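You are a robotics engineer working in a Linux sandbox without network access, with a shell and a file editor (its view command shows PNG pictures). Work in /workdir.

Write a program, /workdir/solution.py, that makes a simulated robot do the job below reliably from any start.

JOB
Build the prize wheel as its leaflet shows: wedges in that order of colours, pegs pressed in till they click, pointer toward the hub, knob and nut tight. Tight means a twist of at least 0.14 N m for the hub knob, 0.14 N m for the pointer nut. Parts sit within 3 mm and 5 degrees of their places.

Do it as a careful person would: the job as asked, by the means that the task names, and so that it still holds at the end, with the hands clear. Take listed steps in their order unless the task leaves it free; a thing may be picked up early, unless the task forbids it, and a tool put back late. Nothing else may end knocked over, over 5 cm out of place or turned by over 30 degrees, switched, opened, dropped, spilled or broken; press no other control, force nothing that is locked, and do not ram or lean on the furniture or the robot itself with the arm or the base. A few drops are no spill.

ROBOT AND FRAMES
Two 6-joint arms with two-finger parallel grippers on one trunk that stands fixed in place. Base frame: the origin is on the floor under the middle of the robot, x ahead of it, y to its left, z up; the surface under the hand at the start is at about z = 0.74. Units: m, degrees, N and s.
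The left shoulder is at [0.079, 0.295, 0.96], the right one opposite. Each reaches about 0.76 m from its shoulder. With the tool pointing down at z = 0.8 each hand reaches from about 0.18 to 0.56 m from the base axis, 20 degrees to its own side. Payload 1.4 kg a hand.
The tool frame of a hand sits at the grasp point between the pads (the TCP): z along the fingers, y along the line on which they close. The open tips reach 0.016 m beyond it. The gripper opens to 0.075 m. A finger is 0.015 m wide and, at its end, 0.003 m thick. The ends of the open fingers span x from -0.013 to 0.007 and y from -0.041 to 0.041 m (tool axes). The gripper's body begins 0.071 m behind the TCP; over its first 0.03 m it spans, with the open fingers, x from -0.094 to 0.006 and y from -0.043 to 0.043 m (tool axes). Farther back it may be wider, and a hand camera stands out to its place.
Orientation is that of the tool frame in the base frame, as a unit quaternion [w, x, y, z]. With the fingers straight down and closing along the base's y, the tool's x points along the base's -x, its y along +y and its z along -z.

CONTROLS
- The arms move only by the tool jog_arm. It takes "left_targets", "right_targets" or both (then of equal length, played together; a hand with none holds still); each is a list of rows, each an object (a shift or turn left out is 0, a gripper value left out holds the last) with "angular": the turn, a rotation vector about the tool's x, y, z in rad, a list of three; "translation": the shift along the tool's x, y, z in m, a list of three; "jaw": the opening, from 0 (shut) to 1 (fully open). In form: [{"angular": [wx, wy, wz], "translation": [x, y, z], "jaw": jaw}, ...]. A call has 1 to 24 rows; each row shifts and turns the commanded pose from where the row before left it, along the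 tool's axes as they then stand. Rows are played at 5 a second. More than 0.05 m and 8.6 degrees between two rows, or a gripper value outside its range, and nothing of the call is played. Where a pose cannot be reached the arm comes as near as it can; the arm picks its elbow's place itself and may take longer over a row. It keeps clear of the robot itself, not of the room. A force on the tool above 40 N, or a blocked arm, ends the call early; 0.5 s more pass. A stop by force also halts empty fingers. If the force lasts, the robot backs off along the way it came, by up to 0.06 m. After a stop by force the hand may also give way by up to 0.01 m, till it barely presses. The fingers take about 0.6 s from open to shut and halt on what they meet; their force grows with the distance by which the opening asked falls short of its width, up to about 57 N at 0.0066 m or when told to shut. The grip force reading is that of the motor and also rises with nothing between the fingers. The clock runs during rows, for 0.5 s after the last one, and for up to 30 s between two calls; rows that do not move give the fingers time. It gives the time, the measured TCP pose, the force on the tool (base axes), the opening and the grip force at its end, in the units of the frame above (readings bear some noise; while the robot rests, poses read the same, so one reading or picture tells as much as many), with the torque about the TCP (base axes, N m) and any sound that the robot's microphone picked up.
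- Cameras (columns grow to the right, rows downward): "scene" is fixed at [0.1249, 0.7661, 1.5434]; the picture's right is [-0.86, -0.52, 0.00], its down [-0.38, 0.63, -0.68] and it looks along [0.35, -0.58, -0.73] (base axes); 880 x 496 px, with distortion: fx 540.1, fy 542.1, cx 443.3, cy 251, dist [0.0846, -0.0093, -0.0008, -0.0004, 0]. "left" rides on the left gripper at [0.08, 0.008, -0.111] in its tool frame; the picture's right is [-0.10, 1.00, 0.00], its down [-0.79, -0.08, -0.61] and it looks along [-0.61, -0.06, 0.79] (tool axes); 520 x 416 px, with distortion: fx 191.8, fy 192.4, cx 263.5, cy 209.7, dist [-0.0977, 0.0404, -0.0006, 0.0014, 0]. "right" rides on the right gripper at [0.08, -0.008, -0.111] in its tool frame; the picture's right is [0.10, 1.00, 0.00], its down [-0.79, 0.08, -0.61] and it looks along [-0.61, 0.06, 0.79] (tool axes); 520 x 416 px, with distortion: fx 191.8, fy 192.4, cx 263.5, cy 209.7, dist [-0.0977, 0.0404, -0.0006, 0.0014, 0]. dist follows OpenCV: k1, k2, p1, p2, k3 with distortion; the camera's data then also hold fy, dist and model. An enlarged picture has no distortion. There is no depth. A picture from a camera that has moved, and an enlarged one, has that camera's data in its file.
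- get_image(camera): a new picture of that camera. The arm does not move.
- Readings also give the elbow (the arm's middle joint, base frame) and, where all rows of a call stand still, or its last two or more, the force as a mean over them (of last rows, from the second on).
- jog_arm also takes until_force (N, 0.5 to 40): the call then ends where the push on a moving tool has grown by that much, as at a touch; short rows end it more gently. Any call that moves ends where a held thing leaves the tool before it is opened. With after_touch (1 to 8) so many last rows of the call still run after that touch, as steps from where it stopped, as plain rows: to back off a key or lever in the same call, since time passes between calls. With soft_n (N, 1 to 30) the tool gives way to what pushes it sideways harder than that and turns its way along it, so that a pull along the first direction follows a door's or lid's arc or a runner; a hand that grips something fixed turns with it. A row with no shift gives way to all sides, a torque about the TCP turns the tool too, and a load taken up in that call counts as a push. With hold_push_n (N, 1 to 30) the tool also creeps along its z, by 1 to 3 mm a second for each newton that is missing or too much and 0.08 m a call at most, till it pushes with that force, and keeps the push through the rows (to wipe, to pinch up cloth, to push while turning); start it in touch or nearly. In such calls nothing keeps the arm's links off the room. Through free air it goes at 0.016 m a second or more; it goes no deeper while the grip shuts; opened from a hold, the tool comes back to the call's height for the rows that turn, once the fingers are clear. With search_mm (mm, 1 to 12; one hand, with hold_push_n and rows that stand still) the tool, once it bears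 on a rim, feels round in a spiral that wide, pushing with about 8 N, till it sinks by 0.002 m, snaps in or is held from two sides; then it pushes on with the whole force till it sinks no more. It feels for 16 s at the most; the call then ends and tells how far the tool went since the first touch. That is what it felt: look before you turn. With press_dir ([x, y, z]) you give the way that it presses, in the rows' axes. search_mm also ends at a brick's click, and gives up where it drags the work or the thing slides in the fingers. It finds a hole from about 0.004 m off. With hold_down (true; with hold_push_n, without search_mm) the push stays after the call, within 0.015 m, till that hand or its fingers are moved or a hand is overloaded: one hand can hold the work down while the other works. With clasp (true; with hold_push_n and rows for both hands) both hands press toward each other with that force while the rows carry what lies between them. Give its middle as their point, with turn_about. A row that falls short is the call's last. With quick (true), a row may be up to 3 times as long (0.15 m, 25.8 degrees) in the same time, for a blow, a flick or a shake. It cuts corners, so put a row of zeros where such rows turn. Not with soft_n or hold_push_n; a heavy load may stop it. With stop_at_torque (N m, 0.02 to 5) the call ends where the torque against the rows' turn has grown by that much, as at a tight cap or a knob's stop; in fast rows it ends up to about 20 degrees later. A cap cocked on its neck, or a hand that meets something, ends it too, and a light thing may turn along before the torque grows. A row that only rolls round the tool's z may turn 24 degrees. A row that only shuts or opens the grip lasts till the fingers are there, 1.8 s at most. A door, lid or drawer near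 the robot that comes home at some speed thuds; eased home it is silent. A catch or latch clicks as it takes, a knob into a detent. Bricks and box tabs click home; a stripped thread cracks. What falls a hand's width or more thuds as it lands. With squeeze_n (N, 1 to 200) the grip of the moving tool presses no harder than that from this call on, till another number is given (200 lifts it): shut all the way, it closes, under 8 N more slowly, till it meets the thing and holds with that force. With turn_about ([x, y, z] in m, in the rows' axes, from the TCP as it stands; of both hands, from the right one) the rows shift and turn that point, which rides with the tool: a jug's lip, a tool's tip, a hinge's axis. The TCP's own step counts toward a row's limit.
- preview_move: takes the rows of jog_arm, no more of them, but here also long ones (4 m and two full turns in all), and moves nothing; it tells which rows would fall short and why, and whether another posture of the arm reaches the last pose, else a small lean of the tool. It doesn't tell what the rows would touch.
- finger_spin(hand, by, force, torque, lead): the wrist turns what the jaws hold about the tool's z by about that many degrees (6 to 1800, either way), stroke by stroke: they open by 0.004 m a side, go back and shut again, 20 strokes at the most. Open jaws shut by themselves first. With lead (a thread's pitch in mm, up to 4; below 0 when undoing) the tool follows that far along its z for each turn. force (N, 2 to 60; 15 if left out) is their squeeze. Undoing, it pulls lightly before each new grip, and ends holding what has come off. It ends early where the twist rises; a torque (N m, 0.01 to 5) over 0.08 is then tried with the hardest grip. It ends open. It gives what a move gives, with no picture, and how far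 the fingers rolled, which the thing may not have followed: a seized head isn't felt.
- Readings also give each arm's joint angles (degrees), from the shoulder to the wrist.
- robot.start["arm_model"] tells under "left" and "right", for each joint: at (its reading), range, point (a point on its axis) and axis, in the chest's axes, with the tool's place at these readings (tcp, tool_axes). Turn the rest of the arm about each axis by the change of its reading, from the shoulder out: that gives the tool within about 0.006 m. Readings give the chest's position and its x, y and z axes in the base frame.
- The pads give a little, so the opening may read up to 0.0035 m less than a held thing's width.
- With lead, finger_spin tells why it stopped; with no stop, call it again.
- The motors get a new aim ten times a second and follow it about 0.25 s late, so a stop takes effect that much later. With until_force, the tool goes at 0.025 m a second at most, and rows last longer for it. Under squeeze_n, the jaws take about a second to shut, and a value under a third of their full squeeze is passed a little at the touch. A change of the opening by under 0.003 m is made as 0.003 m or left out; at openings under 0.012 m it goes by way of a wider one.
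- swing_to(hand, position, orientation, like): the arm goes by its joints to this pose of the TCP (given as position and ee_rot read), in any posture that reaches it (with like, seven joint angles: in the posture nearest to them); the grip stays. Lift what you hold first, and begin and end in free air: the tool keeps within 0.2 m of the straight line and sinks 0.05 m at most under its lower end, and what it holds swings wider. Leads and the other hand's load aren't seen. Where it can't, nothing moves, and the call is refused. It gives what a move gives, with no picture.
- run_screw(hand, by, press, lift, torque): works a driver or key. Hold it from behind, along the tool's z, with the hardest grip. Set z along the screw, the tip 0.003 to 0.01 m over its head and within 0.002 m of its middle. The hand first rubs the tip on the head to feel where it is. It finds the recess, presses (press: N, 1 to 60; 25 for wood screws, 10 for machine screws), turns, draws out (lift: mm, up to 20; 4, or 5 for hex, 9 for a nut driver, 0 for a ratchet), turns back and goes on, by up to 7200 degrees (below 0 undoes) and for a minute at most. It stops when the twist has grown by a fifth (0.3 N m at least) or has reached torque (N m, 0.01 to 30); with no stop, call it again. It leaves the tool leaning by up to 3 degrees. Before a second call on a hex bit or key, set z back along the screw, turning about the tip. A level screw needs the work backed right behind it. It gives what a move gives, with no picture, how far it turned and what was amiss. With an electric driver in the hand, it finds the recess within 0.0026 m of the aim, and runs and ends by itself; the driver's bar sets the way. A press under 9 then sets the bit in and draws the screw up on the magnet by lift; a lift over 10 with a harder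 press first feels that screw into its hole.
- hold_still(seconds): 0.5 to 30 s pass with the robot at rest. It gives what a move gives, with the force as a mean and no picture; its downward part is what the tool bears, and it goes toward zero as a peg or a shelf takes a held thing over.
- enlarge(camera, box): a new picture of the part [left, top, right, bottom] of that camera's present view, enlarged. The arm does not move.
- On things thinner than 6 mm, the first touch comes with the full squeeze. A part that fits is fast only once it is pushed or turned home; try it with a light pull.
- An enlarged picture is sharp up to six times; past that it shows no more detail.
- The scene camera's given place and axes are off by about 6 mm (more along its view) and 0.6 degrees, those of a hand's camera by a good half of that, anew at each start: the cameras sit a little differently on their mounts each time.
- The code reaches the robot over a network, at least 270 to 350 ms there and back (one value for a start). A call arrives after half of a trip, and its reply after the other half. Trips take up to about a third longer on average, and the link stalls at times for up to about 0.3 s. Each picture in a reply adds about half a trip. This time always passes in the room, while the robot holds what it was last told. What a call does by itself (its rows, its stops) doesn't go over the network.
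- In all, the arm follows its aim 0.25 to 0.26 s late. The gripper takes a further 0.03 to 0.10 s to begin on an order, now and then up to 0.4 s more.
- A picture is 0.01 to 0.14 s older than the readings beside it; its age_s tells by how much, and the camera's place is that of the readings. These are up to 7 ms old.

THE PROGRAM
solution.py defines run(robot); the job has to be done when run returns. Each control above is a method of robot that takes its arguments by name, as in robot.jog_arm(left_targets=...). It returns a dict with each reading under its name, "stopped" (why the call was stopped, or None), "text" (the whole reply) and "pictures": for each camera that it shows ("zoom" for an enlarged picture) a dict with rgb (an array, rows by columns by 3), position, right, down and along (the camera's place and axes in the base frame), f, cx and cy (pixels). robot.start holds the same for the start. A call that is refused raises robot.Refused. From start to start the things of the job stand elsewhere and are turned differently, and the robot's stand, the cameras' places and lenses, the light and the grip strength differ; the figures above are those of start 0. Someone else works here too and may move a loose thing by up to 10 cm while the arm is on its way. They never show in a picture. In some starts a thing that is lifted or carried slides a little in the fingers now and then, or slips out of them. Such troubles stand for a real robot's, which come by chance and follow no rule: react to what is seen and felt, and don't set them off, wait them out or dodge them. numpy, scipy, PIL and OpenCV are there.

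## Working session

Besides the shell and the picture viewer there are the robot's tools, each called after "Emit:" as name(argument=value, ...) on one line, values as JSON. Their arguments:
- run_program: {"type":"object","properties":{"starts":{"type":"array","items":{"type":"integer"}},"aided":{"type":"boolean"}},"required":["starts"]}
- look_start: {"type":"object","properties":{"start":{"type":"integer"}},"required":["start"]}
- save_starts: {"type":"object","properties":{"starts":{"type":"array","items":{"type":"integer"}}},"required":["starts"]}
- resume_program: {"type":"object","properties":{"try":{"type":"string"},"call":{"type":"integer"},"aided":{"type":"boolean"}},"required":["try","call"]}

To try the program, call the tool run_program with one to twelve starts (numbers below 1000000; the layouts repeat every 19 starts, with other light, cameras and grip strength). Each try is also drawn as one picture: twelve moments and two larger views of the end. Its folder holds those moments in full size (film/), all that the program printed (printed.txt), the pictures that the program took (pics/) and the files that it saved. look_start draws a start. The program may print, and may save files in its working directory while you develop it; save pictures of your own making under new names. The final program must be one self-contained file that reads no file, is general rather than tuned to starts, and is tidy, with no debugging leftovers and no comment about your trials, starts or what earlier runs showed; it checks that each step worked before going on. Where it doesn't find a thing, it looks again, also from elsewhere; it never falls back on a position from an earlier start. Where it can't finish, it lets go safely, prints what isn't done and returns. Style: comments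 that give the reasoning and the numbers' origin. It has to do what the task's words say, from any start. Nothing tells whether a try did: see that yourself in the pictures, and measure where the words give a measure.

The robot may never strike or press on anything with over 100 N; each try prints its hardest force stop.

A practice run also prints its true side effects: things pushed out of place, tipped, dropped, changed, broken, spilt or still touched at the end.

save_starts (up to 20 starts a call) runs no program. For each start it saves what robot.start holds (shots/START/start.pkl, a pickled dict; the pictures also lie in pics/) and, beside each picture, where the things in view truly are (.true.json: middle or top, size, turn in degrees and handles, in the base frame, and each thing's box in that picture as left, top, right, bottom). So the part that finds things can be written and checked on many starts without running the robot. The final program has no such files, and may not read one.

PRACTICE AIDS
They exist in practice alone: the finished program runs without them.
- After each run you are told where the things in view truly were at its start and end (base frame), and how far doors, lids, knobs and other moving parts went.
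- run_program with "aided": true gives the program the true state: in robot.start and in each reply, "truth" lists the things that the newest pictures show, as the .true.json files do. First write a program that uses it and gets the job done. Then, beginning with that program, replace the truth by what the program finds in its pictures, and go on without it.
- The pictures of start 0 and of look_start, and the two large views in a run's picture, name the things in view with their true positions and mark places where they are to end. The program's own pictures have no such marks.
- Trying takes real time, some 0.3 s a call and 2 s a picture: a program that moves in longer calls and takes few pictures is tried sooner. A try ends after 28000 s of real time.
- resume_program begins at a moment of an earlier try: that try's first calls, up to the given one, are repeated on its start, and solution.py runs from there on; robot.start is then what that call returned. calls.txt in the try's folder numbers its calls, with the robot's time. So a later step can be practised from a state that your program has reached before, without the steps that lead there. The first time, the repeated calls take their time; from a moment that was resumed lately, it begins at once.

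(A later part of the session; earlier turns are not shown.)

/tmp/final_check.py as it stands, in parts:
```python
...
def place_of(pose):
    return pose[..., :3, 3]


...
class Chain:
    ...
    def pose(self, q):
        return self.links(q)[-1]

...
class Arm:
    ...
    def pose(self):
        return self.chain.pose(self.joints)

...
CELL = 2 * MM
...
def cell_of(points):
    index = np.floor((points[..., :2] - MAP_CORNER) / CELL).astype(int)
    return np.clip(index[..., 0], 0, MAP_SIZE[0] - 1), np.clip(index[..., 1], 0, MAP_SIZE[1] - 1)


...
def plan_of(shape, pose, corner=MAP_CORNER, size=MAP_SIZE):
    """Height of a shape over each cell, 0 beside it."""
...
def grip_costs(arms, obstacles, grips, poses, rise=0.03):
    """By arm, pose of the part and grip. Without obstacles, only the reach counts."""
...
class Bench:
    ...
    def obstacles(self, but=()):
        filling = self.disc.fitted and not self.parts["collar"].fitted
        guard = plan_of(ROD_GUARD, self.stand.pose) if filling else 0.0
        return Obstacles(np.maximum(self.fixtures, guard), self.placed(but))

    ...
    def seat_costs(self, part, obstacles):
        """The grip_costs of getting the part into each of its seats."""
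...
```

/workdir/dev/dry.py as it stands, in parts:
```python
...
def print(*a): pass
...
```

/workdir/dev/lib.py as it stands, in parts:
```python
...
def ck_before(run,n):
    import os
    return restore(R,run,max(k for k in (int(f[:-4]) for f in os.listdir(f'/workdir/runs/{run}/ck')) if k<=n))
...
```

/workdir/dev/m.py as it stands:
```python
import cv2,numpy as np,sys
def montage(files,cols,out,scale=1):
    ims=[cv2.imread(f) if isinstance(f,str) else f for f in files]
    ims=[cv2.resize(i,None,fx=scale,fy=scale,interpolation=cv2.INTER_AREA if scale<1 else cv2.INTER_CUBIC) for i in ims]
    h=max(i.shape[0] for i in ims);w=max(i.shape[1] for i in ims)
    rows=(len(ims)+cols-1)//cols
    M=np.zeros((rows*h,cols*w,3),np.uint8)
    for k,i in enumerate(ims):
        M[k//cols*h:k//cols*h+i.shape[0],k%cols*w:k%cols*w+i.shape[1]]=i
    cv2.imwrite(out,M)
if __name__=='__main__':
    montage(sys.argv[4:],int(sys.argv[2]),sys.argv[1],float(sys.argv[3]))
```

Emit:
run_program(starts=[89,90,91,92,93,94,95,96,97,98,99,104], aided=true)

```text
start 89: the program ran to its end; ended at 3165 s after 1405 calls; force stops 0; side effects: none; picture: runs/055_start89/film.png
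truly, at the start (base frame, m): wheel stand middle [0.575, 0.033, 0.79], turned -81.0 degrees; thrust bearing middle [0.301, 0.241, 0.746], turned -14.0 degrees; wheel disc middle [0.556, 0.354, 0.756], turned 21.0 degrees; prize wedge middle [0.576, -0.137, 0.746], turned -179.0 degrees; prize wedge middle [0.327, -0.256, 0.746], turned 28.0 degrees; prize wedge middle [0.451, -0.274, 0.746], turned -77.0 degrees; prize wedge middle [0.383, -0.126, 0.746], turned 179.0 degrees; prize wedge middle [0.557, -0.255, 0.746], turned -21.0 degrees; prize wedge middle [0.474, -0.133, 0.746], turned 127.0 degrees; hub collar middle [0.391, 0.05, 0.745], turned 166.0 degrees; pointer post middle [0.406, 0.258, 0.77], turned 133.0 degrees; pointer middle [0.446, 0.145, 0.745], turned -9.0 degrees; wheel peg middle [0.396, 0.357, 0.747], turned 93.0 degrees; wheel peg middle [0.397, 0.438, 0.747], turned 133.0 degrees; wheel peg middle [0.375, 0.391, 0.747], turned 83.0 degrees; wheel peg middle [0.306, 0.161, 0.747], turned -126.0 degrees
truly, at the end (base frame, m): wheel stand middle [0.42, 0.014, 0.79], turned -81.0 degrees; wheel disc middle [0.416, 0.04, 0.789], turned 39.0 degrees; prize wedge middle [0.425, -0.014, 0.791], turned -81.0 degrees; prize wedge middle [0.467, 0.021, 0.791], turned -21.0 degrees; prize wedge middle [0.459, 0.075, 0.791], turned 39.0 degrees; prize wedge middle [0.407, 0.095, 0.791], turned 99.0 degrees; prize wedge middle [0.365, 0.06, 0.791], turned 159.0 degrees; prize wedge middle [0.374, 0.006, 0.791], turned -141.0 degrees; hub collar middle [0.416, 0.04, 0.81], turned 115.0 degrees; pointer post middle [0.433, -0.061, 0.791], turned 93.0 degrees; pointer middle [0.429, -0.041, 0.826], turned -82.0 degrees; wheel peg middle [0.474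, 0.018, 0.795], turned -150.0 degrees; wheel peg middle [0.426, -0.021, 0.795], turned -173.0 degrees; wheel peg middle [0.358, 0.062, 0.795], turned -103.0 degrees; wheel peg middle [0.464, 0.079, 0.795], turned -54.0 degrees; wheel peg middle [0.406, 0.101, 0.795], turned 171.0 degrees
The prize wheel is built.

start 90: the program ran to its end; ended at 3235 s after 1405 calls; force stops 0; side effects: none; picture: runs/055_start90/film.png
truly, at the start (base frame, m): wheel stand middle [0.6, 0.119, 0.79], turned -88.0 degrees; thrust bearing middle [0.415, 0.029, 0.746], turned -84.0 degrees; wheel disc middle [0.64, 0.411, 0.756], turned 62.0 degrees; prize wedge middle [0.631, -0.087, 0.746], turned -150.0 degrees; prize wedge middle [0.414, -0.188, 0.746], turned 164.0 degrees; prize wedge middle [0.521, -0.178, 0.746], turned -173.0 degrees; prize wedge middle [0.438, -0.063, 0.746], turned -173.0 degrees; prize wedge middle [0.61, -0.192, 0.746], turned -80.0 degrees; prize wedge middle [0.543, -0.045, 0.746], turned -180.0 degrees; hub collar middle [0.452, 0.214, 0.745], turned -108.0 degrees; pointer post middle [0.432, 0.143, 0.77], turned -76.0 degrees; pointer middle [0.448, 0.575, 0.745], turned 93.0 degrees; wheel peg middle [0.592, 0.256, 0.747], turned -149.0 degrees; wheel peg middle [0.493, 0.152, 0.747], turned 145.0 degrees; wheel peg middle [0.469, 0.32, 0.747], turned -134.0 degrees; wheel peg middle [0.371, 0.494, 0.747], turned 101.0 degrees
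truly, at the end (base frame, m): wheel stand middle [0.411, 0.103, 0.79], turned -93.0 degrees; thrust bearing middle [0.412, 0.129, 0.767], turned -153.0 degrees; wheel disc middle [0.412, 0.129, 0.789], turned -153.0 degrees; prize wedge middle [0.409, 0.074, 0.791], turned -93.0 degrees; prize wedge middle [0.458, 0.099, 0.791], turned -33.0 degrees; prize wedge middle [0.461, 0.153, 0.791], turned 27.0 degrees; prize wedge middle [0.416, 0.184, 0.791], turned 87.0 degrees; prize wedge middle [0.367, 0.159, 0.791], turned 147.0 degrees; prize wedge middle [0.363, 0.104, 0.791], turned -154.0 degrees; hub collar middle [0.412, 0.129, 0.81], turned -138.0 degrees; pointer post middle [0.407, 0.026, 0.791], turned -145.0 degrees; pointer middle [0.408, 0.047, 0.826], turned -93.0 degrees; wheel peg middle [0.357, 0.101, 0.795], turned -57.0 degrees; wheel peg middle [0.409, 0.067, 0.795], turned 36.0 degrees; wheel peg middle [0.36, 0.163, 0.795], turned 35.0 degrees; wheel peg middle [0.464, 0.095, 0.795], turned 34.0 degrees
The prize wheel is built.

start 91: the program ran to its end; ended at 2942 s after 1332 calls; force stops 0; side effects: none; picture: runs/055_start91/film.png
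truly, at the start (base frame, m): wheel stand middle [0.54, -0.031, 0.79], turned -90.0 degrees; thrust bearing middle [0.439, 0.289, 0.746], turned 142.0 degrees; wheel disc middle [0.575, 0.18, 0.756], turned -86.0 degrees; prize wedge middle [0.582, -0.201, 0.746], turned 78.0 degrees; prize wedge middle [0.388, -0.306, 0.746], turned 34.0 degrees; prize wedge middle [0.489, -0.321, 0.746], turned -179.0 degrees; prize wedge middle [0.384, -0.188, 0.746], turned -165.0 degrees; prize wedge middle [0.581, -0.309, 0.746], turned 114.0 degrees; prize wedge middle [0.484, -0.213, 0.746], turned 11.0 degrees; hub collar middle [0.395, -0.008, 0.745], turned -114.0 degrees; pointer post middle [0.437, 0.087, 0.77], turned -29.0 degrees; pointer middle [0.44, 0.221, 0.745], turned 3.0 degrees; wheel peg middle [0.401, 0.136, 0.747], turned 107.0 degrees; wheel peg middle [0.571, 0.34, 0.747], turned 115.0 degrees; wheel peg middle [0.334, 0.036, 0.747], turned 0.0 degrees; wheel peg middle [0.309, -0.04, 0.747], turned -60.0 degrees
truly, at the end (base frame, m): wheel stand middle [0.405, -0.102, 0.79], turned -85.0 degrees; thrust bearing middle [0.403, -0.075, 0.767], turned 75.0 degrees; wheel disc middle [0.403, -0.076, 0.789], turned 33.0 degrees; prize wedge middle [0.406, -0.13, 0.791], turned -87.0 degrees; prize wedge middle [0.452, -0.1, 0.791], turned -27.0 degrees; prize wedge middle [0.448, -0.046, 0.791], turned 33.0 degrees; prize wedge middle [0.4, -0.021, 0.791], turned 93.0 degrees; prize wedge middle [0.354, -0.051, 0.791], turned 153.0 degrees; prize wedge middle [0.357, -0.106, 0.791], turned -147.0 degrees; hub collar middle [0.403, -0.076, 0.81], turned -97.0 degrees; pointer post middle [0.412, -0.177, 0.791], turned -56.0 degrees; pointer middle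 [0.41, -0.158, 0.826], turned -86.0 degrees; wheel peg middle [0.407, -0.137, 0.795], turned -45.0 degrees; wheel peg middle [0.347, -0.048, 0.795], turned -121.0 degrees; wheel peg middle [0.458, -0.103, 0.795], turned 72.0 degrees; wheel peg middle [0.351, -0.11, 0.795], turned -55.0 degrees
Mishap: the collar is not where it was.
The prize wheel is built.

start 92: the program ran to its end; ended at 3056 s after 1365 calls; force stops 0; side effects: none; picture: runs/055_start92/film.png
truly, at the start (base frame, m): wheel stand middle [0.617, 0.069, 0.79], turned -90.0 degrees; thrust bearing middle [0.476, 0.081, 0.746], turned 140.0 degrees; wheel disc middle [0.609, 0.321, 0.756], turned -85.0 degrees; prize wedge middle [0.655, -0.11, 0.746], turned 167.0 degrees; prize wedge middle [0.398, -0.244, 0.746], turned -95.0 degrees; prize wedge middle [0.513, -0.21, 0.746], turned 17.0 degrees; prize wedge middle [0.436, -0.117, 0.746], turned -179.0 degrees; prize wedge middle [0.655, -0.211, 0.746], turned 91.0 degrees; prize wedge middle [0.525, -0.1, 0.746], turned 178.0 degrees; hub collar middle [0.591, -0.142, 0.745], turned -111.0 degrees; pointer post middle [0.592, -0.097, 0.77], turned 70.0 degrees; pointer middle [0.399, 0.086, 0.745], turned 36.0 degrees; wheel peg middle [0.465, 0.457, 0.747], turned -10.0 degrees; wheel peg middle [0.484, 0.387, 0.747], turned 40.0 degrees; wheel peg middle [0.453, 0.267, 0.747], turned 133.0 degrees; wheel peg middle [0.361, 0.422, 0.747], turned 45.0 degrees
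truly, at the end (base frame, m): wheel stand middle [0.423, 0.047, 0.79], turned -93.0 degrees; thrust bearing middle [0.425, 0.072, 0.767], turned 124.0 degrees; wheel disc middle [0.425, 0.072, 0.789], turned -92.0 degrees; prize wedge middle [0.423, 0.018, 0.791], turned -92.0 degrees; prize wedge middle [0.471, 0.043, 0.791], turned -32.0 degrees; prize wedge middle [0.473, 0.098, 0.791], turned 28.0 degrees; prize wedge middle [0.427, 0.127, 0.791], turned 88.0 degrees; prize wedge middle [0.378, 0.101, 0.791], turned 148.0 degrees; prize wedge middle [0.376, 0.046, 0.791], turned -152.0 degrees; hub collar middle [0.425, 0.072, 0.81], turned -143.0 degrees; pointer post middle [0.42, -0.03, 0.791], turned 80.0 degrees; pointer middle [0.421, -0.009, 0.826], turned -94.0 degrees; wheel peg middle [0.479, 0.102, 0.795], turned 158.0 degrees; wheel peg middle [0.477, 0.04, 0.795], turned 64.0 degrees; wheel peg middle [0.372, 0.105, 0.795], turned 94.0 degrees; wheel peg middle [0.423, 0.01, 0.795], turned 174.0 degrees
Mishap: the right arm was stopped at 793 s: stopped in row 5 (right hand): the held thing left the tool; the commanded pose is now the measured one.
The prize wheel is built.

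start 93: the program ran to its end; ended at 3524 s after 1499 calls; force stops 0; side effects: none; picture: runs/055_start93/film.png
truly, at the start (base frame, m): wheel stand middle [0.611, 0.039, 0.79], turned -86.0 degrees; thrust bearing middle [0.374, -0.108, 0.746], turned 113.0 degrees; wheel disc middle [0.621, 0.305, 0.756], turned -114.0 degrees; prize wedge middle [0.617, -0.166, 0.746], turned 15.0 degrees; prize wedge middle [0.385, -0.265, 0.746], turned 138.0 degrees; prize wedge middle [0.496, -0.233, 0.746], turned -98.0 degrees; prize wedge middle [0.488, -0.302, 0.746], turned 92.0 degrees; prize wedge middle [0.655, -0.256, 0.746], turned 88.0 degrees; prize wedge middle [0.525, -0.15, 0.746], turned 178.0 degrees; hub collar middle [0.45, -0.13, 0.745], turned -31.0 degrees; pointer post middle [0.418, 0.047, 0.77], turned 85.0 degrees; pointer middle [0.494, 0.123, 0.745], turned -162.0 degrees; wheel peg middle [0.474, 0.344, 0.747], turned 145.0 degrees; wheel peg middle [0.483, 0.193, 0.747], turned 87.0 degrees; wheel peg middle [0.474, 0.057, 0.747], turned 0.0 degrees; wheel peg middle [0.391, -0.051, 0.747], turned -87.0 degrees
truly, at the end (base frame, m): wheel stand middle [0.414, -0.088, 0.79], turned -82.0 degrees; thrust bearing middle [0.411, -0.062, 0.767], turned 89.0 degrees; wheel disc middle [0.41, -0.062, 0.789], turned 156.0 degrees; prize wedge middle [0.416, -0.117, 0.791], turned -84.0 degrees; prize wedge middle [0.461, -0.085, 0.791], turned -24.0 degrees; prize wedge middle [0.455, -0.03, 0.791], turned 36.0 degrees; prize wedge middle [0.405, -0.008, 0.791], turned 96.0 degrees; prize wedge middle [0.361, -0.04, 0.791], turned 156.0 degrees; prize wedge middle [0.366, -0.094, 0.791], turned -144.0 degrees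; hub collar middle [0.411, -0.062, 0.81], turned -14.0 degrees; pointer post middle [0.424, -0.164, 0.791], turned 56.0 degrees; pointer middle [0.421, -0.144, 0.826], turned -84.0 degrees; wheel peg middle [0.461, -0.026, 0.795], turned 136.0 degrees; wheel peg middle [0.467, -0.087, 0.795], turned 73.0 degrees; wheel peg middle [0.354, -0.037, 0.795], turned 65.0 degrees; wheel peg middle [0.404, 0.0, 0.795], turned -155.0 degrees
The prize wheel is built.

start 94: the program ran to its end; ended at 3538 s after 1526 calls; force stops 0; side effects: none; picture: runs/055_start94/film.png
truly, at the start (base frame, m): wheel stand middle [0.614, 0.007, 0.79], turned -91.0 degrees; thrust bearing middle [0.509, 0.302, 0.746], turned 119.0 degrees; wheel disc middle [0.692, 0.263, 0.756], turned -146.0 degrees; prize wedge middle [0.678, -0.156, 0.746], turned -170.0 degrees; prize wedge middle [0.469, -0.271, 0.746], turned 173.0 degrees; prize wedge middle [0.602, -0.263, 0.746], turned 73.0 degrees; prize wedge middle [0.441, -0.131, 0.746], turned -109.0 degrees; prize wedge middle [0.691, -0.262, 0.746], turned 179.0 degrees; prize wedge middle [0.548, -0.168, 0.746], turned -166.0 degrees; hub collar middle [0.495, 0.05, 0.745], turned -3.0 degrees; pointer post middle [0.62, -0.194, 0.77], turned -9.0 degrees; pointer middle [0.539, 0.234, 0.745], turned -94.0 degrees; wheel peg middle [0.496, 0.376, 0.747], turned 39.0 degrees; wheel peg middle [0.489, 0.105, 0.747], turned -52.0 degrees; wheel peg middle [0.505, -0.028, 0.747], turned -158.0 degrees; wheel peg middle [0.413, 0.076, 0.747], turned 165.0 degrees
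truly, at the end (base frame, m): wheel stand middle [0.46, -0.112, 0.79], turned -92.0 degrees; thrust bearing middle [0.461, -0.085, 0.767], turned 53.0 degrees; wheel disc middle [0.461, -0.086, 0.789], turned 28.0 degrees; prize wedge middle [0.459, -0.141, 0.791], turned -92.0 degrees; prize wedge middle [0.507, -0.115, 0.791], turned -32.0 degrees; prize wedge middle [0.509, -0.06, 0.791], turned 28.0 degrees; prize wedge middle [0.463, -0.031, 0.791], turned 88.0 degrees; prize wedge middle [0.415, -0.057, 0.791], turned 148.0 degrees; prize wedge middle [0.413, -0.112, 0.791], turned -152.0 degrees; hub collar middle [0.461, -0.086, 0.81], turned -32.0 degrees; pointer post middle [0.457, -0.187, 0.791], turned 36.0 degrees; pointer middle [0.457, -0.168, 0.826], turned -93.0 degrees; wheel peg middle [0.459, -0.148, 0.795], turned -52.0 degrees; wheel peg middle [0.406, -0.115, 0.795], turned 65.0 degrees; wheel peg middle [0.514, -0.119, 0.795], turned -37.0 degrees; wheel peg middle [0.516, -0.057, 0.795], turned -48.0 degrees
Mishap: the green wedge is not where it was.
Mishap: the disc is not where it was.
The prize wheel is built.

start 95: the program ran to its end; ended at 2538 s after 1036 calls; force stops 0; side effects: none; picture: runs/055_start95/film.png
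truly, at the start (base frame, m): wheel stand middle [0.615, 0.122, 0.79], turned -89.0 degrees; thrust bearing middle [0.506, 0.328, 0.746], turned -123.0 degrees; wheel disc middle [0.657, 0.386, 0.756], turned -152.0 degrees; prize wedge middle [0.662, -0.039, 0.746], turned -179.0 degrees; prize wedge middle [0.52, -0.148, 0.746], turned -115.0 degrees; prize wedge middle [0.452, 0.054, 0.746], turned -35.0 degrees; prize wedge middle [0.432, -0.082, 0.746], turned -177.0 degrees; prize wedge middle [0.641, -0.137, 0.746], turned 179.0 degrees; prize wedge middle [0.565, -0.049, 0.746], turned -171.0 degrees; hub collar middle [0.456, 0.169, 0.745], turned -123.0 degrees; pointer post middle [0.409, 0.138, 0.77], turned 172.0 degrees; pointer middle [0.471, 0.41, 0.745], turned 97.0 degrees; wheel peg middle [0.369, 0.309, 0.747], turned 176.0 degrees; wheel peg middle [0.45, 0.299, 0.747], turned 175.0 degrees; wheel peg middle [0.41, 0.507, 0.747], turned 173.0 degrees; wheel peg middle [0.481, 0.553, 0.747], turned 124.0 degrees
truly, at the end (base frame, m): wheel stand middle [0.415, 0.098, 0.79], turned -85.0 degrees; thrust bearing middle [0.413, 0.124, 0.767], turned -64.0 degrees; wheel disc middle [0.412, 0.124, 0.789], turned 129.0 degrees; prize wedge middle [0.432, 0.175, 0.791], turned 69.0 degrees; prize wedge middle [0.377, 0.167, 0.791], turned 129.0 degrees; prize wedge middle [0.358, 0.116, 0.791], turned -171.0 degrees; prize wedge middle [0.392, 0.072, 0.791], turned -110.0 degrees; prize wedge middle [0.448, 0.079, 0.791], turned -49.0 degrees; prize wedge middle [0.467, 0.133, 0.791], turned 9.0 degrees; hub collar middle [0.481, 0.251, 0.745], turned -125.0 degrees; pointer post middle [0.529, 0.391, 0.77], turned 173.0 degrees; pointer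 middle [0.471, 0.41, 0.745], turned 97.0 degrees; wheel peg middle [0.369, 0.309, 0.747], turned 176.0 degrees; wheel peg middle [0.374, 0.172, 0.795], turned 133.0 degrees; wheel peg middle [0.474, 0.133, 0.795], turned 92.0 degrees; wheel peg middle [0.39, 0.066, 0.795], turned -142.0 degrees
Mishap: the left arm was stopped at 370 s: stopped in row 6 (left hand): the held thing left the tool; the commanded pose is now the measured one.
Mishap: no hand can move the peg 2 as it has to.
Mishap: no hand can move the peg 2 as it has to.
Mishap: no hand can move the peg 2 as it has to.
Mishap: the peg 2 is nowhere to be seen.
Mishap: no hand can move the peg 2 as it has to.
Mishap: the peg 2 is nowhere to be seen.
Mishap: no hand can move the peg 2 as it has to.
Not done: peg 2, collar, knob, post, pointer, nut

start 96: the program ran to its end; ended at 2983 s after 1343 calls; force stops 0; side effects: none; picture: runs/055_start96/film.png
truly, at the start (base frame, m): wheel stand middle [0.54, -0.081, 0.79], turned -90.0 degrees; thrust bearing middle [0.303, 0.042, 0.746], turned 5.0 degrees; wheel disc middle [0.596, 0.203, 0.756], turned 154.0 degrees; prize wedge middle [0.563, -0.271, 0.746], turned 106.0 degrees; prize wedge middle [0.349, -0.373, 0.746], turned 12.0 degrees; prize wedge middle [0.439, -0.36, 0.746], turned 18.0 degrees; prize wedge middle [0.34, -0.266, 0.746], turned -167.0 degrees; prize wedge middle [0.536, -0.399, 0.746], turned -113.0 degrees; prize wedge middle [0.429, -0.255, 0.746], turned -175.0 degrees; hub collar middle [0.355, -0.189, 0.745], turned 147.0 degrees; pointer post middle [0.388, -0.066, 0.77], turned 37.0 degrees; pointer middle [0.429, 0.139, 0.745], turned -164.0 degrees; wheel peg middle [0.327, -0.04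, 0.747], turned 144.0 degrees; wheel peg middle [0.557, 0.063, 0.747], turned 164.0 degrees; wheel peg middle [0.414, 0.249, 0.747], turned 85.0 degrees; wheel peg middle [0.4, -0.167, 0.747], turned 159.0 degrees
truly, at the end (base frame, m): wheel stand middle [0.433, -0.097, 0.79], turned -91.0 degrees; wheel disc middle [0.434, -0.071, 0.789], turned -32.0 degrees; prize wedge middle [0.432, -0.126, 0.791], turned -92.0 degrees; prize wedge middle [0.481, -0.101, 0.791], turned -32.0 degrees; prize wedge middle [0.483, -0.046, 0.791], turned 28.0 degrees; prize wedge middle [0.436, -0.016, 0.791], turned 88.0 degrees; prize wedge middle [0.388, -0.042, 0.791], turned 148.0 degrees; prize wedge middle [0.386, -0.096, 0.791], turned -152.0 degrees; hub collar middle [0.434, -0.071, 0.81], turned -129.0 degrees; pointer post middle [0.432, -0.173, 0.791], turned 6.0 degrees; pointer middle [0.433, -0.153, 0.826], turned -92.0 degrees; wheel peg middle [0.489, -0.042, 0.795], turned -45.0 degrees; wheel peg middle [0.379, -0.1, 0.795], turned -78.0 degrees; wheel peg middle [0.431, -0.133, 0.795], turned -91.0 degrees; wheel peg middle [0.436, -0.009, 0.795], turned 21.0 degrees; wheel peg middle [0.382, -0.038, 0.795], turned 93.0 degrees
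Mishap: the peg 6 is not where it was.
The prize wheel is built.

start 97: the program ran to its end; ended at 5006 s after 1960 calls; force stops 0; side effects: none; picture: runs/055_start97/film.png
truly, at the start (base frame, m): wheel stand middle [0.59, 0.069, 0.79], turned -90.0 degrees; thrust bearing middle [0.48, 0.167, 0.746], turned 168.0 degrees; wheel disc middle [0.669, 0.304, 0.756], turned -95.0 degrees; prize wedge middle [0.613, -0.101, 0.746], turned 124.0 degrees; prize wedge middle [0.386, -0.237, 0.746], turned -22.0 degrees; prize wedge middle [0.532, -0.228, 0.746], turned -74.0 degrees; prize wedge middle [0.388, -0.131, 0.746], turned -75.0 degrees; prize wedge middle [0.655, -0.214, 0.746], turned 27.0 degrees; prize wedge middle [0.448, 0.038, 0.746], turned -88.0 degrees; hub collar middle [0.401, 0.096, 0.745], turned -2.0 degrees; pointer post middle [0.423, -0.058, 0.77], turned -167.0 degrees; pointer middle [0.509, 0.362, 0.745], turned -165.0 degrees; wheel peg middle [0.446, 0.553, 0.747], turned 62.0 degrees; wheel peg middle [0.497, 0.493, 0.747], turned 109.0 degrees; wheel peg middle [0.733, 0.168, 0.747], turned -63.0 degrees; wheel peg middle [0.547, 0.299, 0.747], turned 83.0 degrees
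truly, at the end (base frame, m): wheel stand middle [0.413, -0.052, 0.79], turned -89.0 degrees; thrust bearing middle [0.412, -0.026, 0.767], turned 136.0 degrees; wheel disc middle [0.412, -0.026, 0.789], turned -130.0 degrees; prize wedge middle [0.377, -0.067, 0.791], turned -130.0 degrees; prize wedge middle [0.431, -0.077, 0.791], turned -70.0 degrees; prize wedge middle [0.466, -0.035, 0.791], turned -10.0 degrees; prize wedge middle [0.448, 0.017, 0.791], turned 50.0 degrees; prize wedge middle [0.394, 0.026, 0.791], turned 110.0 degrees; prize wedge middle [0.359, -0.016, 0.791], turned 170.0 degrees; hub collar middle [0.401, 0.096, 0.745], turned -2.0 degrees; pointer post middle [0.458, 0.078, 0.751], turned -26.0 degrees; pointer middle [0.509, 0.362, 0.745], turned -165.0 degrees; wheel peg middle [0.351, -0.015, 0.795], turned 156.0 degrees; wheel peg middle [0.391, 0.033, 0.795], turned 144.0 degrees; wheel peg middle [0.733, 0.168, 0.747], turned -63.0 degrees; wheel peg middle [0.373, -0.073, 0.795], turned 124.0 degrees
Mishap: the orange wedge is not where it was.
Mishap: the peg 3 is nowhere to be seen.
Mishap: the fingers did not close on the peg 2.
Mishap: the peg 2 is not where it was.
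Mishap: the peg 6 lies too far off for this grip.
Mishap: no hand can move the peg 6 as it has to.
Mishap: the peg 6 is nowhere to be seen.
Mishap: no hand can move the peg 6 as it has to.
Mishap: no hand can move the peg 6 as it has to.
Mishap: the peg 6 is nowhere to be seen.
Mishap: no hand can move the peg 6 as it has to.
Mishap: the right arm was stopped at 3519 s: out of reach.
Mishap: the peg 6 is nowhere to be seen.
Mishap: the peg 6 is not where it was.
Mishap: the peg 6 is nowhere to be seen.
Mishap: the post is nowhere to be seen.
Mishap: the peg 6 is nowhere to be seen.
Not done: peg 6, collar, knob, post, pointer, nut

start 98: the program ran to its end; ended at 3304 s after 1444 calls; force stops 0; side effects: none; picture: runs/055_start98/film.png
truly, at the start (base frame, m): wheel stand middle [0.559, -0.034, 0.79], turned -89.0 degrees; thrust bearing middle [0.681, 0.072, 0.746], turned -123.0 degrees; wheel disc middle [0.559, 0.238, 0.756], turned 23.0 degrees; prize wedge middle [0.556, -0.193, 0.746], turned -171.0 degrees; prize wedge middle [0.319, -0.358, 0.746], turned 40.0 degrees; prize wedge middle [0.471, -0.286, 0.746], turned 179.0 degrees; prize wedge middle [0.328, -0.247, 0.746], turned -135.0 degrees; prize wedge middle [0.584, -0.324, 0.746], turned -154.0 degrees; prize wedge middle [0.373, -0.085, 0.746], turned -177.0 degrees; hub collar middle [0.602, 0.101, 0.745], turned 141.0 degrees; pointer post middle [0.487, -0.216, 0.77], turned 158.0 degrees; pointer middle [0.371, 0.367, 0.745], turned -90.0 degrees; wheel peg middle [0.423, 0.021, 0.747], turned -75.0 degrees; wheel peg middle [0.418, 0.208, 0.747], turned 36.0 degrees; wheel peg middle [0.455, 0.016, 0.747], turned -75.0 degrees; wheel peg middle [0.43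, 0.101, 0.747], turned -147.0 degrees
truly, at the end (base frame, m): wheel stand middle [0.412, -0.08, 0.79], turned -87.0 degrees; thrust bearing middle [0.411, -0.054, 0.767], turned 177.0 degrees; wheel disc middle [0.411, -0.054, 0.789], turned 153.0 degrees; prize wedge middle [0.414, -0.108, 0.791], turned -87.0 degrees; prize wedge middle [0.46, -0.078, 0.791], turned -27.0 degrees; prize wedge middle [0.456, -0.024, 0.791], turned 33.0 degrees; prize wedge middle [0.408, 0.001, 0.791], turned 93.0 degrees; prize wedge middle [0.362, -0.029, 0.791], turned 153.0 degrees; prize wedge middle [0.365, -0.084, 0.791], turned -147.0 degrees; hub collar middle [0.411, -0.054, 0.81], turned 98.0 degrees; pointer post middle [0.416, -0.156, 0.791], turned 172.0 degrees; pointer middle [0.415, -0.136, 0.826], turned -87.0 degrees; wheel peg middle [0.466, -0.082, 0.795], turned 28.0 degrees; wheel peg middle [0.359, -0.088, 0.795], turned -120.0 degrees; wheel peg middle [0.414, -0.116, 0.795], turned 146.0 degrees; wheel peg middle [0.407, 0.008, 0.795], turned -37.0 degrees
Mishap: the fingers did not close on the peg 6.
Mishap: the peg 6 is not where it was.
Mishap: the fingers did not close on the peg 6.
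Mishap: the fingers did not close on the peg 6.
Mishap: the peg 5 is not where it was.
Mishap: the bearing lies too far off for this grip.
Mishap: the peg 6 did not click.
The prize wheel is built.

start 99: the program ran to its end; ended at 3435 s after 1473 calls; force stops 0; side effects: none; picture: runs/055_start99/film.png
truly, at the start (base frame, m): wheel stand middle [0.605, 0.057, 0.79], turned -85.0 degrees; thrust bearing middle [0.465, 0.01, 0.746], turned -13.0 degrees; wheel disc middle [0.621, 0.339, 0.756], turned -1.0 degrees; prize wedge middle [0.596, -0.14, 0.746], turned -18.0 degrees; prize wedge middle [0.379, -0.238, 0.746], turned 88.0 degrees; prize wedge middle [0.495, -0.23, 0.746], turned -173.0 degrees; prize wedge middle [0.395, -0.138, 0.746], turned -20.0 degrees; prize wedge middle [0.629, -0.24, 0.746], turned -121.0 degrees; prize wedge middle [0.495, -0.129, 0.746], turned -1.0 degrees; hub collar middle [0.472, 0.383, 0.745], turned 142.0 degrees; pointer post middle [0.451, 0.06, 0.77], turned -120.0 degrees; pointer middle [0.491, 0.265, 0.745], turned 70.0 degrees; wheel peg middle [0.571, 0.46, 0.747], turned -166.0 degrees; wheel peg middle [0.413, 0.124, 0.747], turned -137.0 degrees; wheel peg middle [0.594, 0.211, 0.747], turned -171.0 degrees; wheel peg middle [0.548, 0.193, 0.747], turned -161.0 degrees
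truly, at the end (base frame, m): wheel stand middle [0.426, 0.014, 0.79], turned -86.0 degrees; thrust bearing middle [0.424, 0.04, 0.767], turned -113.0 degrees; wheel disc middle [0.424, 0.04, 0.789], turned 94.0 degrees; prize wedge middle [0.427, -0.014, 0.791], turned -86.0 degrees; prize wedge middle [0.473, 0.016, 0.791], turned -26.0 degrees; prize wedge middle [0.469, 0.071, 0.791], turned 34.0 degrees; prize wedge middle [0.42, 0.095, 0.791], turned 94.0 degrees; prize wedge middle [0.375, 0.064, 0.791], turned 154.0 degrees; prize wedge middle [0.378, 0.01, 0.791], turned -146.0 degrees; hub collar middle [0.424, 0.04, 0.81], turned 88.0 degrees; pointer post middle [0.43, -0.062, 0.791], turned -160.0 degrees; pointer middle [0.429, -0.042, 0.826], turned -87.0 degrees; wheel peg middle [0.372, 0.006, 0.795], turned -16.0 degrees; wheel peg middle [0.419, 0.102, 0.795], turned -60.0 degrees; wheel peg middle [0.479, 0.013, 0.795], turned -61.0 degrees; wheel peg middle [0.475, 0.075, 0.795], turned -56.0 degrees
Mishap: the left arm was stopped at 467 s: stopped in row 5 (left hand): the held thing left the tool; the commanded pose is now the measured one.
The prize wheel is built.

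start 104: the program ran to its end; ended at 3242 s after 1410 calls; force stops 0; side effects: none; picture: runs/055_start104/film.png
truly, at the start (base frame, m): wheel stand middle [0.64, -0.081, 0.79], turned -90.0 degrees; thrust bearing middle [0.737, -0.155, 0.746], turned 175.0 degrees; wheel disc middle [0.691, 0.161, 0.756], turned 62.0 degrees; prize wedge middle [0.666, -0.261, 0.746], turned -170.0 degrees; prize wedge middle [0.474, -0.348, 0.746], turned 4.0 degrees; prize wedge middle [0.583, -0.374, 0.746], turned 165.0 degrees; prize wedge middle [0.489, -0.23, 0.746], turned 58.0 degrees; prize wedge middle [0.677, -0.386, 0.746], turned 179.0 degrees; prize wedge middle [0.581, -0.258, 0.746], turned -179.0 degrees; hub collar middle [0.408, -0.219, 0.745], turned 104.0 degrees; pointer post middle [0.437, -0.075, 0.77], turned 151.0 degrees; pointer middle [0.519, 0.091, 0.745], turned -94.0 degrees; wheel peg middle [0.424, 0.283, 0.747], turned 160.0 degrees; wheel peg middle [0.495, -0.076, 0.747], turned -67.0 degrees; wheel peg middle [0.489, 0.216, 0.747], turned 24.0 degrees; wheel peg middle [0.533, 0.176, 0.747], turned 152.0 degrees
truly, at the end (base frame, m): wheel stand middle [0.467, -0.15, 0.79], turned -88.0 degrees; wheel disc middle [0.467, -0.124, 0.789], turned 151.0 degrees; prize wedge middle [0.468, -0.179, 0.791], turned -89.0 degrees; prize wedge middle [0.515, -0.151, 0.791], turned -29.0 degrees; prize wedge middle [0.514, -0.096, 0.791], turned 31.0 degrees; prize wedge middle [0.466, -0.069, 0.791], turned 91.0 degrees; prize wedge middle [0.419, -0.097, 0.791], turned 151.0 degrees; prize wedge middle [0.42, -0.152, 0.791], turned -149.0 degrees; hub collar middle [0.467, -0.124, 0.81], turned 135.0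 degrees; pointer post middle [0.47, -0.226, 0.791], turned 175.0 degrees; pointer middle [0.47, -0.206, 0.826], turned -89.0 degrees; wheel peg middle [0.521, -0.154, 0.795], turned -121.0 degrees; wheel peg middle [0.413, -0.094, 0.795], turned -57.0 degrees; wheel peg middle [0.52, -0.092, 0.795], turned 173.0 degrees; wheel peg middle [0.414, -0.156, 0.795], turned 165.0 degrees; wheel peg middle [0.468, -0.186, 0.795], turned -21.0 degrees
Mishap: the peg 3 is not where it was.
The prize wheel is built.
```

```bash
cd /workdir; grep "PLAN peg\|TROUBLE\|found peg" runs/055_start95/log.txt | cut -c1-150; echo;  grep "PLAN peg\|TROUBLE\|found peg\|gone" runs/055_start97/log.txt | cut -c1-150; echo; grep "PLAN peg\|PLAN bear\|TROUBLE\|found peg\|gone" runs/055_start98/log.txt | cut -c1-150
```

```text
#55 ~ found peg 1 0.69 [455.5 317.8 6.6] 0
#55 ~ found peg 2 0.68 [373.8 327.7 7.2] 0
#55 ~ found peg 3 0.65 [563.2 246.7 6.6] 0
#55 ~ found peg 4 0.58 [387.3 19.9 7.0] 0
#55 ~ found peg 5 0.56 [411.4 489.6 7.6] 0
#55 ~ found peg 6 0.51 [468.7 543.2 6.6] 0
#106 PLAN peg 4 right cost 5.72 final False tilt 0.00 width 14.00 span 14.00
#149 TROUBLE the left arm was stopped at 370 s: stopped in row 6 (left hand): the held thing left the tool; the commanded pose is now the measured one
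#449 PLAN peg 4 right cost 2.39 final True tilt 28.00 width 14.00 span 14.00
#515 PLAN peg 5 left cost 2.75 final True tilt 20.00 width 14.00 span 14.00
#570 PLAN peg 6 left cost 7.88 final False tilt 0.00 width 37.00 span 37.00
#584 PLAN peg 6 left cost 2.47 final True tilt 28.00 width 14.00 span 14.00
#624 PLAN peg 1 left cost 8.18 final False tilt 0.00 width 37.00 span 37.00
#641 PLAN peg 1 left cost 2.62 final True tilt 28.00 width 14.00 span 14.00
#677 PLAN peg 3 left cost 8.99 final False tilt 8.00 width 14.00 span 14.00
#694 PLAN peg 3 left cost 3.20 final True tilt 28.00 width 14.00 span 14.00
#735 TROUBLE no hand can move the peg 2 as it has to
#756 found peg 2 0.76 [373.3 327.3 8.1] 0
#756 TROUBLE no hand can move the peg 2 as it has to
#768 found peg 2 0.76 [372.7 327.7 8.1] 0
#768 TROUBLE no hand can move the peg 2 as it has to
#872 TROUBLE the peg 2 is nowhere to be seen
#895 found peg 2 0.72 [372.9 327.6 8.0] 0
#895 TROUBLE no hand can move the peg 2 as it has to
#999 TROUBLE the peg 2 is nowhere to be seen
#1031 found peg 2 0.81 [373.2 326.9 8.7] 0
#1031 TROUBLE no hand can move the peg 2 as it has to

#55 ~ found peg 1 0.70 [520.4 460.3 6.5] 0
#55 ~ found peg 2 0.68 [347.2 280.1 6.3] 0
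#55 ~ found peg 3 0.64 [531.6 -128.3 6.8] 0
#55 ~ found peg 4 0.61 [537.9 283.2 6.9] 0
#55 ~ found peg 5 0.60 [478.6 529.0 7.7] 0
#55 ~ found peg 6 0.53 [720.2 137.6 7.5] 0
#93 TROUBLE the orange wedge is not where it was
#414 PLAN peg 5 left cost 2.62 final True tilt 28.00 width 14.00 span 14.00
#456 PLAN peg 1 left cost 2.41 final True tilt 28.00 width 14.00 span 14.00
#499 PLAN peg 3 right cost 5.79 final False tilt 0.00 width 14.00 span 14.00
#518 PLAN peg 3 right cost 2.43 final True tilt 28.00 width 14.00 span 14.00
#663 TROUBLE the peg 3 is nowhere to be seen
#675 PLAN peg 4 left cost 7.52 final False tilt 16.00 width 14.00 span 14.00
#690 PLAN peg 4 left cost 2.28 final True tilt 28.00 width 14.00 span 14.00
#743 PLAN peg 2 left cost 7.79 final False tilt 0.00 width 8.00 span 14.28
#752 TROUBLE the fingers did not close on the peg 2
#755 PLAN peg 2 left cost 7.97 final False tilt 0.00 width 8.00 span 23.37
#758 TROUBLE the peg 2 is not where it was
#770 found peg 2 0.72 [343.3 269.9 7.2] 0
#770 PLAN peg 2 left cost 7.96 final False tilt 0.00 width 8.00 span 23.37
#785 PLAN peg 2 left cost 2.29 final True tilt 28.00 width 14.00 span 14.00
#831 PLAN peg 6 left cost 19.41 final False tilt 50.00 width 8.00 span 23.37
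#834 TROUBLE the peg 6 lies too far off for this grip
#837 TROUBLE no hand can move the peg 6 as it has to
#851 found peg 3 0.60 [357.3 -65.1 61.9] 0
#962 TROUBLE the peg 6 is nowhere to be seen
#974 PLAN peg 3 left cost 7.17 final False tilt 3.52 width 14.00 span 14.00
#994 PLAN peg 3 left cost 2.49 final True tilt 28.00 width 14.00 span 14.00
#1067 found peg 6 0.62 [722.1 137.3 6.5] 0
#1067 TROUBLE no hand can move the peg 6 as it has to
#1097 found peg 6 0.52 [760.4 127.4 9.8] 0
#1097 TROUBLE no hand can move the peg 6 as it has to
#1200 gone post
#1211 TROUBLE the peg 6 is nowhere to be seen
#1233 found peg 6 0.70 [721.4 136.9 8.3] 0
#1300 TROUBLE no hand can move the peg 6 as it has to
#1408 TROUBLE the right arm was stopped at 3519 s: out of reach
#1522 TROUBLE the peg 6 is nowhere to be seen
#1585 found peg 6 0.49 [523.8 -66.6 40.3] 2
#1585 PLAN peg 6 right cost 2.09 final False tilt 28.00 width 14.00 span 14.00
#1590 TROUBLE the peg 6 is not where it was
#1611 gone post
#1708 TROUBLE the peg 6 is nowhere to be seen
#1729 found peg 6 0.43 [350.6 -133.1 54.1] 2
#1767 gone peg 6
#1836 TROUBLE the post is nowhere to be seen
#1955 TROUBLE the peg 6 is nowhere to be seen

#55 ~ found peg 1 0.83 [327.3 261.7 7.0] 0
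#55 ~ found peg 2 0.77 [449.3 95.5 7.9] 0
#55 ~ found peg 3 0.70 [433.8 177.7 8.4] 0
#55 ~ found peg 4 0.67 [455.7 -119.3 8.0] 0
#55 ~ found peg 5 0.56 [436.9 -2.2 7.4] 0
#55 ~ found peg 6 0.53 [405.4 4.1 7.7] 0
#71 PLAN peg 4 right cost 6.19 final False tilt 0.00 width 14.00 span 14.00
#85 PLAN peg 6 left cost 7.78 final False tilt 0.00 width 8.00 span 23.37
#96 TROUBLE the fingers did not close on the peg 6
#99 PLAN peg 6 left cost 7.97 final False tilt 0.00 width 8.00 span 8.00
#102 TROUBLE the peg 6 is not where it was
#114 found peg 6 0.77 [452.5 -26.4 7.3] 0
#114 PLAN peg 6 right cost 10.17 final False tilt 46.00 width 14.00 span 31.44
#124 TROUBLE the fingers did not close on the peg 6
#136 PLAN peg 6 left cost 10.30 final False tilt 46.00 width 14.00 span 31.44
#146 TROUBLE the fingers did not close on the peg 6
#158 PLAN peg 5 left cost 10.27 final False tilt 20.00 width 8.00 span 23.37
#161 TROUBLE the peg 5 is not where it was
#182 found peg 5 0.70 [405.8 13.2 6.7] 0
#182 PLAN peg 6 left cost 6.10 final False tilt 10.00 width 14.00 span 14.00
#197 PLAN peg 5 right cost 6.96 final False tilt 0.00 width 14.00 span 14.00
#228 PLAN bearing left cost 9.53 final False tilt 46.00 width 32.00 span 32.00
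#233 TROUBLE the bearing lies too far off for this grip
#236 PLAN bearing left cost 13.52 final False tilt 50.00 width 32.00 span 32.00
#251 PLAN bearing left cost 0.37 final True tilt 16.00 width 32.00 span 32.00
#455 PLAN peg 6 left cost 2.31 final True tilt 28.00 width 14.00 span 14.00
#497 TROUBLE the peg 6 did not click
#528 PLAN peg 5 right cost 2.56 final True tilt 28.00 width 14.00 span 14.00
#579 PLAN peg 4 right cost 2.64 final True tilt 28.00 width 14.00 span 14.00
#617 PLAN peg 3 left cost 2.72 final True tilt 42.00 width 14.00 span 14.00
#661 PLAN peg 1 left cost 3.95 final True tilt 20.00 width 14.00 span 14.00
#710 PLAN peg 2 left cost 7.18 final False tilt 0.00 width 14.00 span 14.00
#727 PLAN peg 2 left cost 4.02 final True tilt 28.00 width 14.00 span 14.00
```

View /workdir/runs/055_start95/film.png

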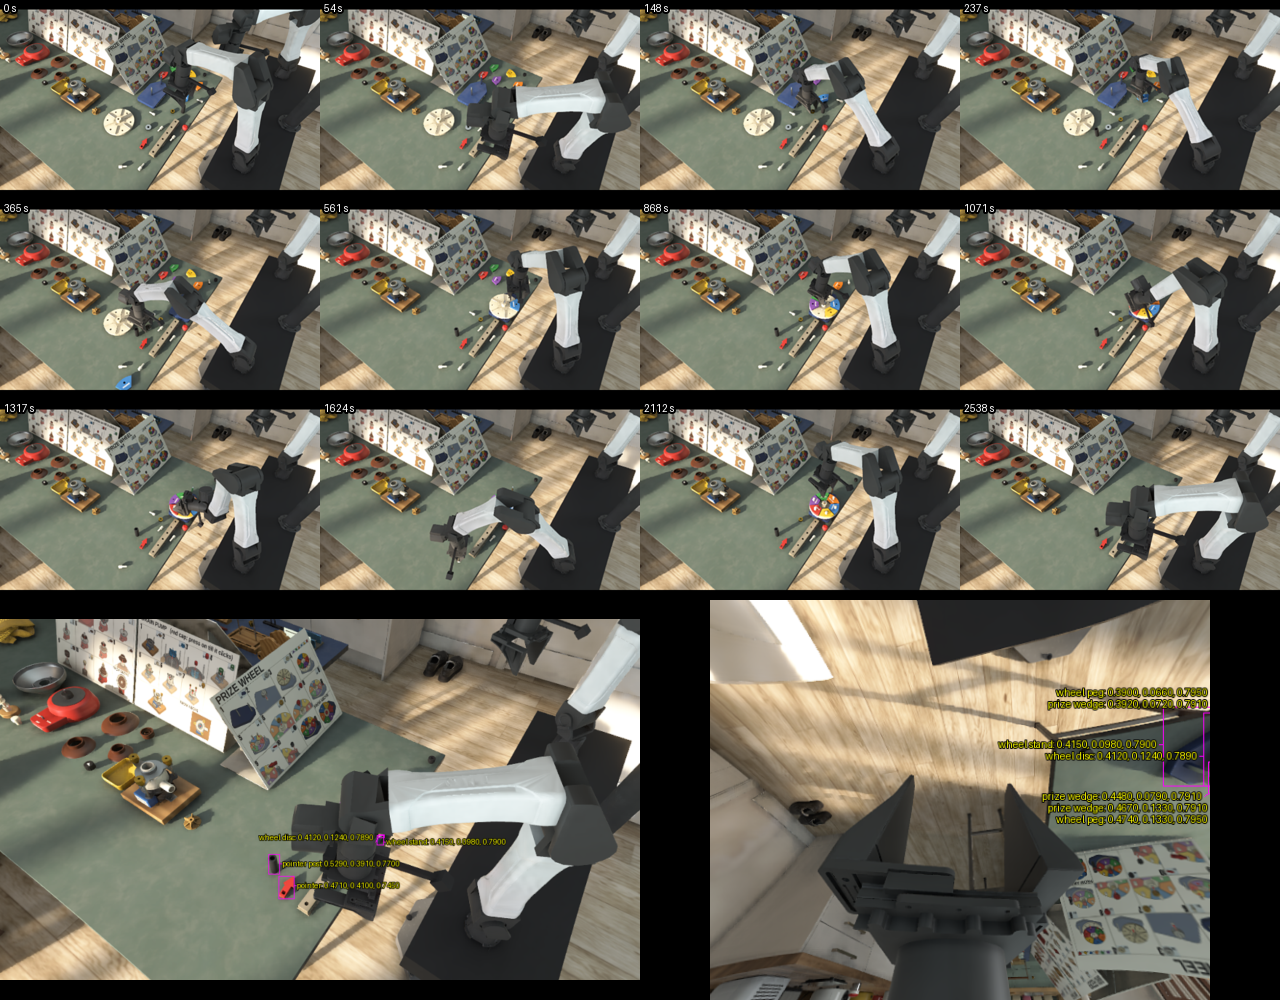

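```bash
cd /workdir; cat > dev/t1.py <<'EOF'
exec(open('/workdir/dev/lib.py').read())
job=ck_before('055_start95',735); b=job.bench; part=b.parts['peg 2']
ob=b.obstacles([part])
im=np.dstack([np.clip(ob.heights/0.03,0,1),np.clip(b.fixtures/0.03,0,1),plan_of(part.shape,part.pose)>0])*255
im[...,2]+=40*(b.inside>0)
i,j=cell_of(place_of(part.pose)); print(i,j,im.shape,CELL)
im=np.uint8(np.clip(im,0,255))[max(i-60,0):i+90,j-120:j+120]
cv2.imwrite('dev/a.png',cv2.resize(im[::-1,::-1,::-1],None,fx=5,fy=5,interpolation=0))
for g in (part.rest.firm,part.rest.rough):
    c=grip_costs(b.arms,ob,g,part.pose[None]); c0=grip_costs(b.arms,None,g,part.pose[None]); print(np.isfinite(c).sum(),np.isfinite(c0).sum(),c.min())
print(b.seat_costs(part,ob).min())
EOF
python3 dev/t1.py; for r in runs/*_start0 runs/*_start19 runs/*_start38 runs/*_start57 runs/*_start76 runs/*_start114; do [ -f $r/log.txt ] && { echo $r; grep "PLAN peg" $r/log.txt | grep -v "final True" | cut -c1-120 | head -12; }; done | tail -32
```

```text
106 463 (372, 652, 3) 0.002
0 19 inf
0 120 inf
2.471108049294208
runs/047_start19
#101 PLAN peg 1 right cost 5.67 final False tilt 0.00 width 14.00 span 14.00
#506 PLAN peg 4 left cost 5.85 final False tilt 10.00 width 14.00 span 14.00
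#558 PLAN peg 6 left cost 7.37 final False tilt 16.00 width 14.00 span 14.00
#611 PLAN peg 2 left cost 7.55 final False tilt 8.00 width 14.00 span 14.00
#671 PLAN peg 5 left cost 13.04 final False tilt 34.00 width 37.00 span 37.00
runs/048_start38
#103 PLAN peg 1 right cost 5.66 final False tilt 0.00 width 14.00 span 14.00
#516 PLAN peg 5 left cost 5.89 final False tilt 0.00 width 14.00 span 14.00
#570 PLAN peg 2 left cost 7.61 final False tilt 8.00 width 14.00 span 14.00
#625 PLAN peg 6 left cost 7.86 final False tilt 0.00 width 37.00 span 37.00
#681 PLAN peg 4 left cost 12.95 final False tilt 34.00 width 37.00 span 37.00
runs/049_start38
runs/050_start38
runs/052_start57
#101 PLAN peg 1 right cost 5.70 final False tilt 0.00 width 14.00 span 14.00
#500 PLAN peg 6 left cost 5.82 final False tilt 0.00 width 14.00 span 14.00
#554 PLAN peg 5 left cost 7.57 final False tilt 16.00 width 14.00 span 14.00
#626 PLAN peg 5 left cost 7.90 final False tilt 6.72 width 14.00 span 14.00
#677 PLAN peg 3 left cost 7.92 final False tilt 8.00 width 14.00 span 14.00
#828 PLAN peg 4 left cost 12.79 final False tilt 34.00 width 37.00 span 37.00
#1035 PLAN peg 5 right cost 10.75 final False tilt 46.00 width 14.00 span 14.00
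runs/053_start76
#103 PLAN peg 2 right cost 5.70 final False tilt 0.00 width 14.00 span 14.00
#559 PLAN peg 4 left cost 5.60 final False tilt 0.00 width 14.00 span 14.00
#618 PLAN peg 6 left cost 7.80 final False tilt 0.00 width 37.00 span 37.00
#668 PLAN peg 1 left cost 8.10 final False tilt 16.00 width 14.00 span 14.00
#750 PLAN peg 5 left cost 13.15 final False tilt 34.00 width 37.00 span 37.00
runs/046_start114
```

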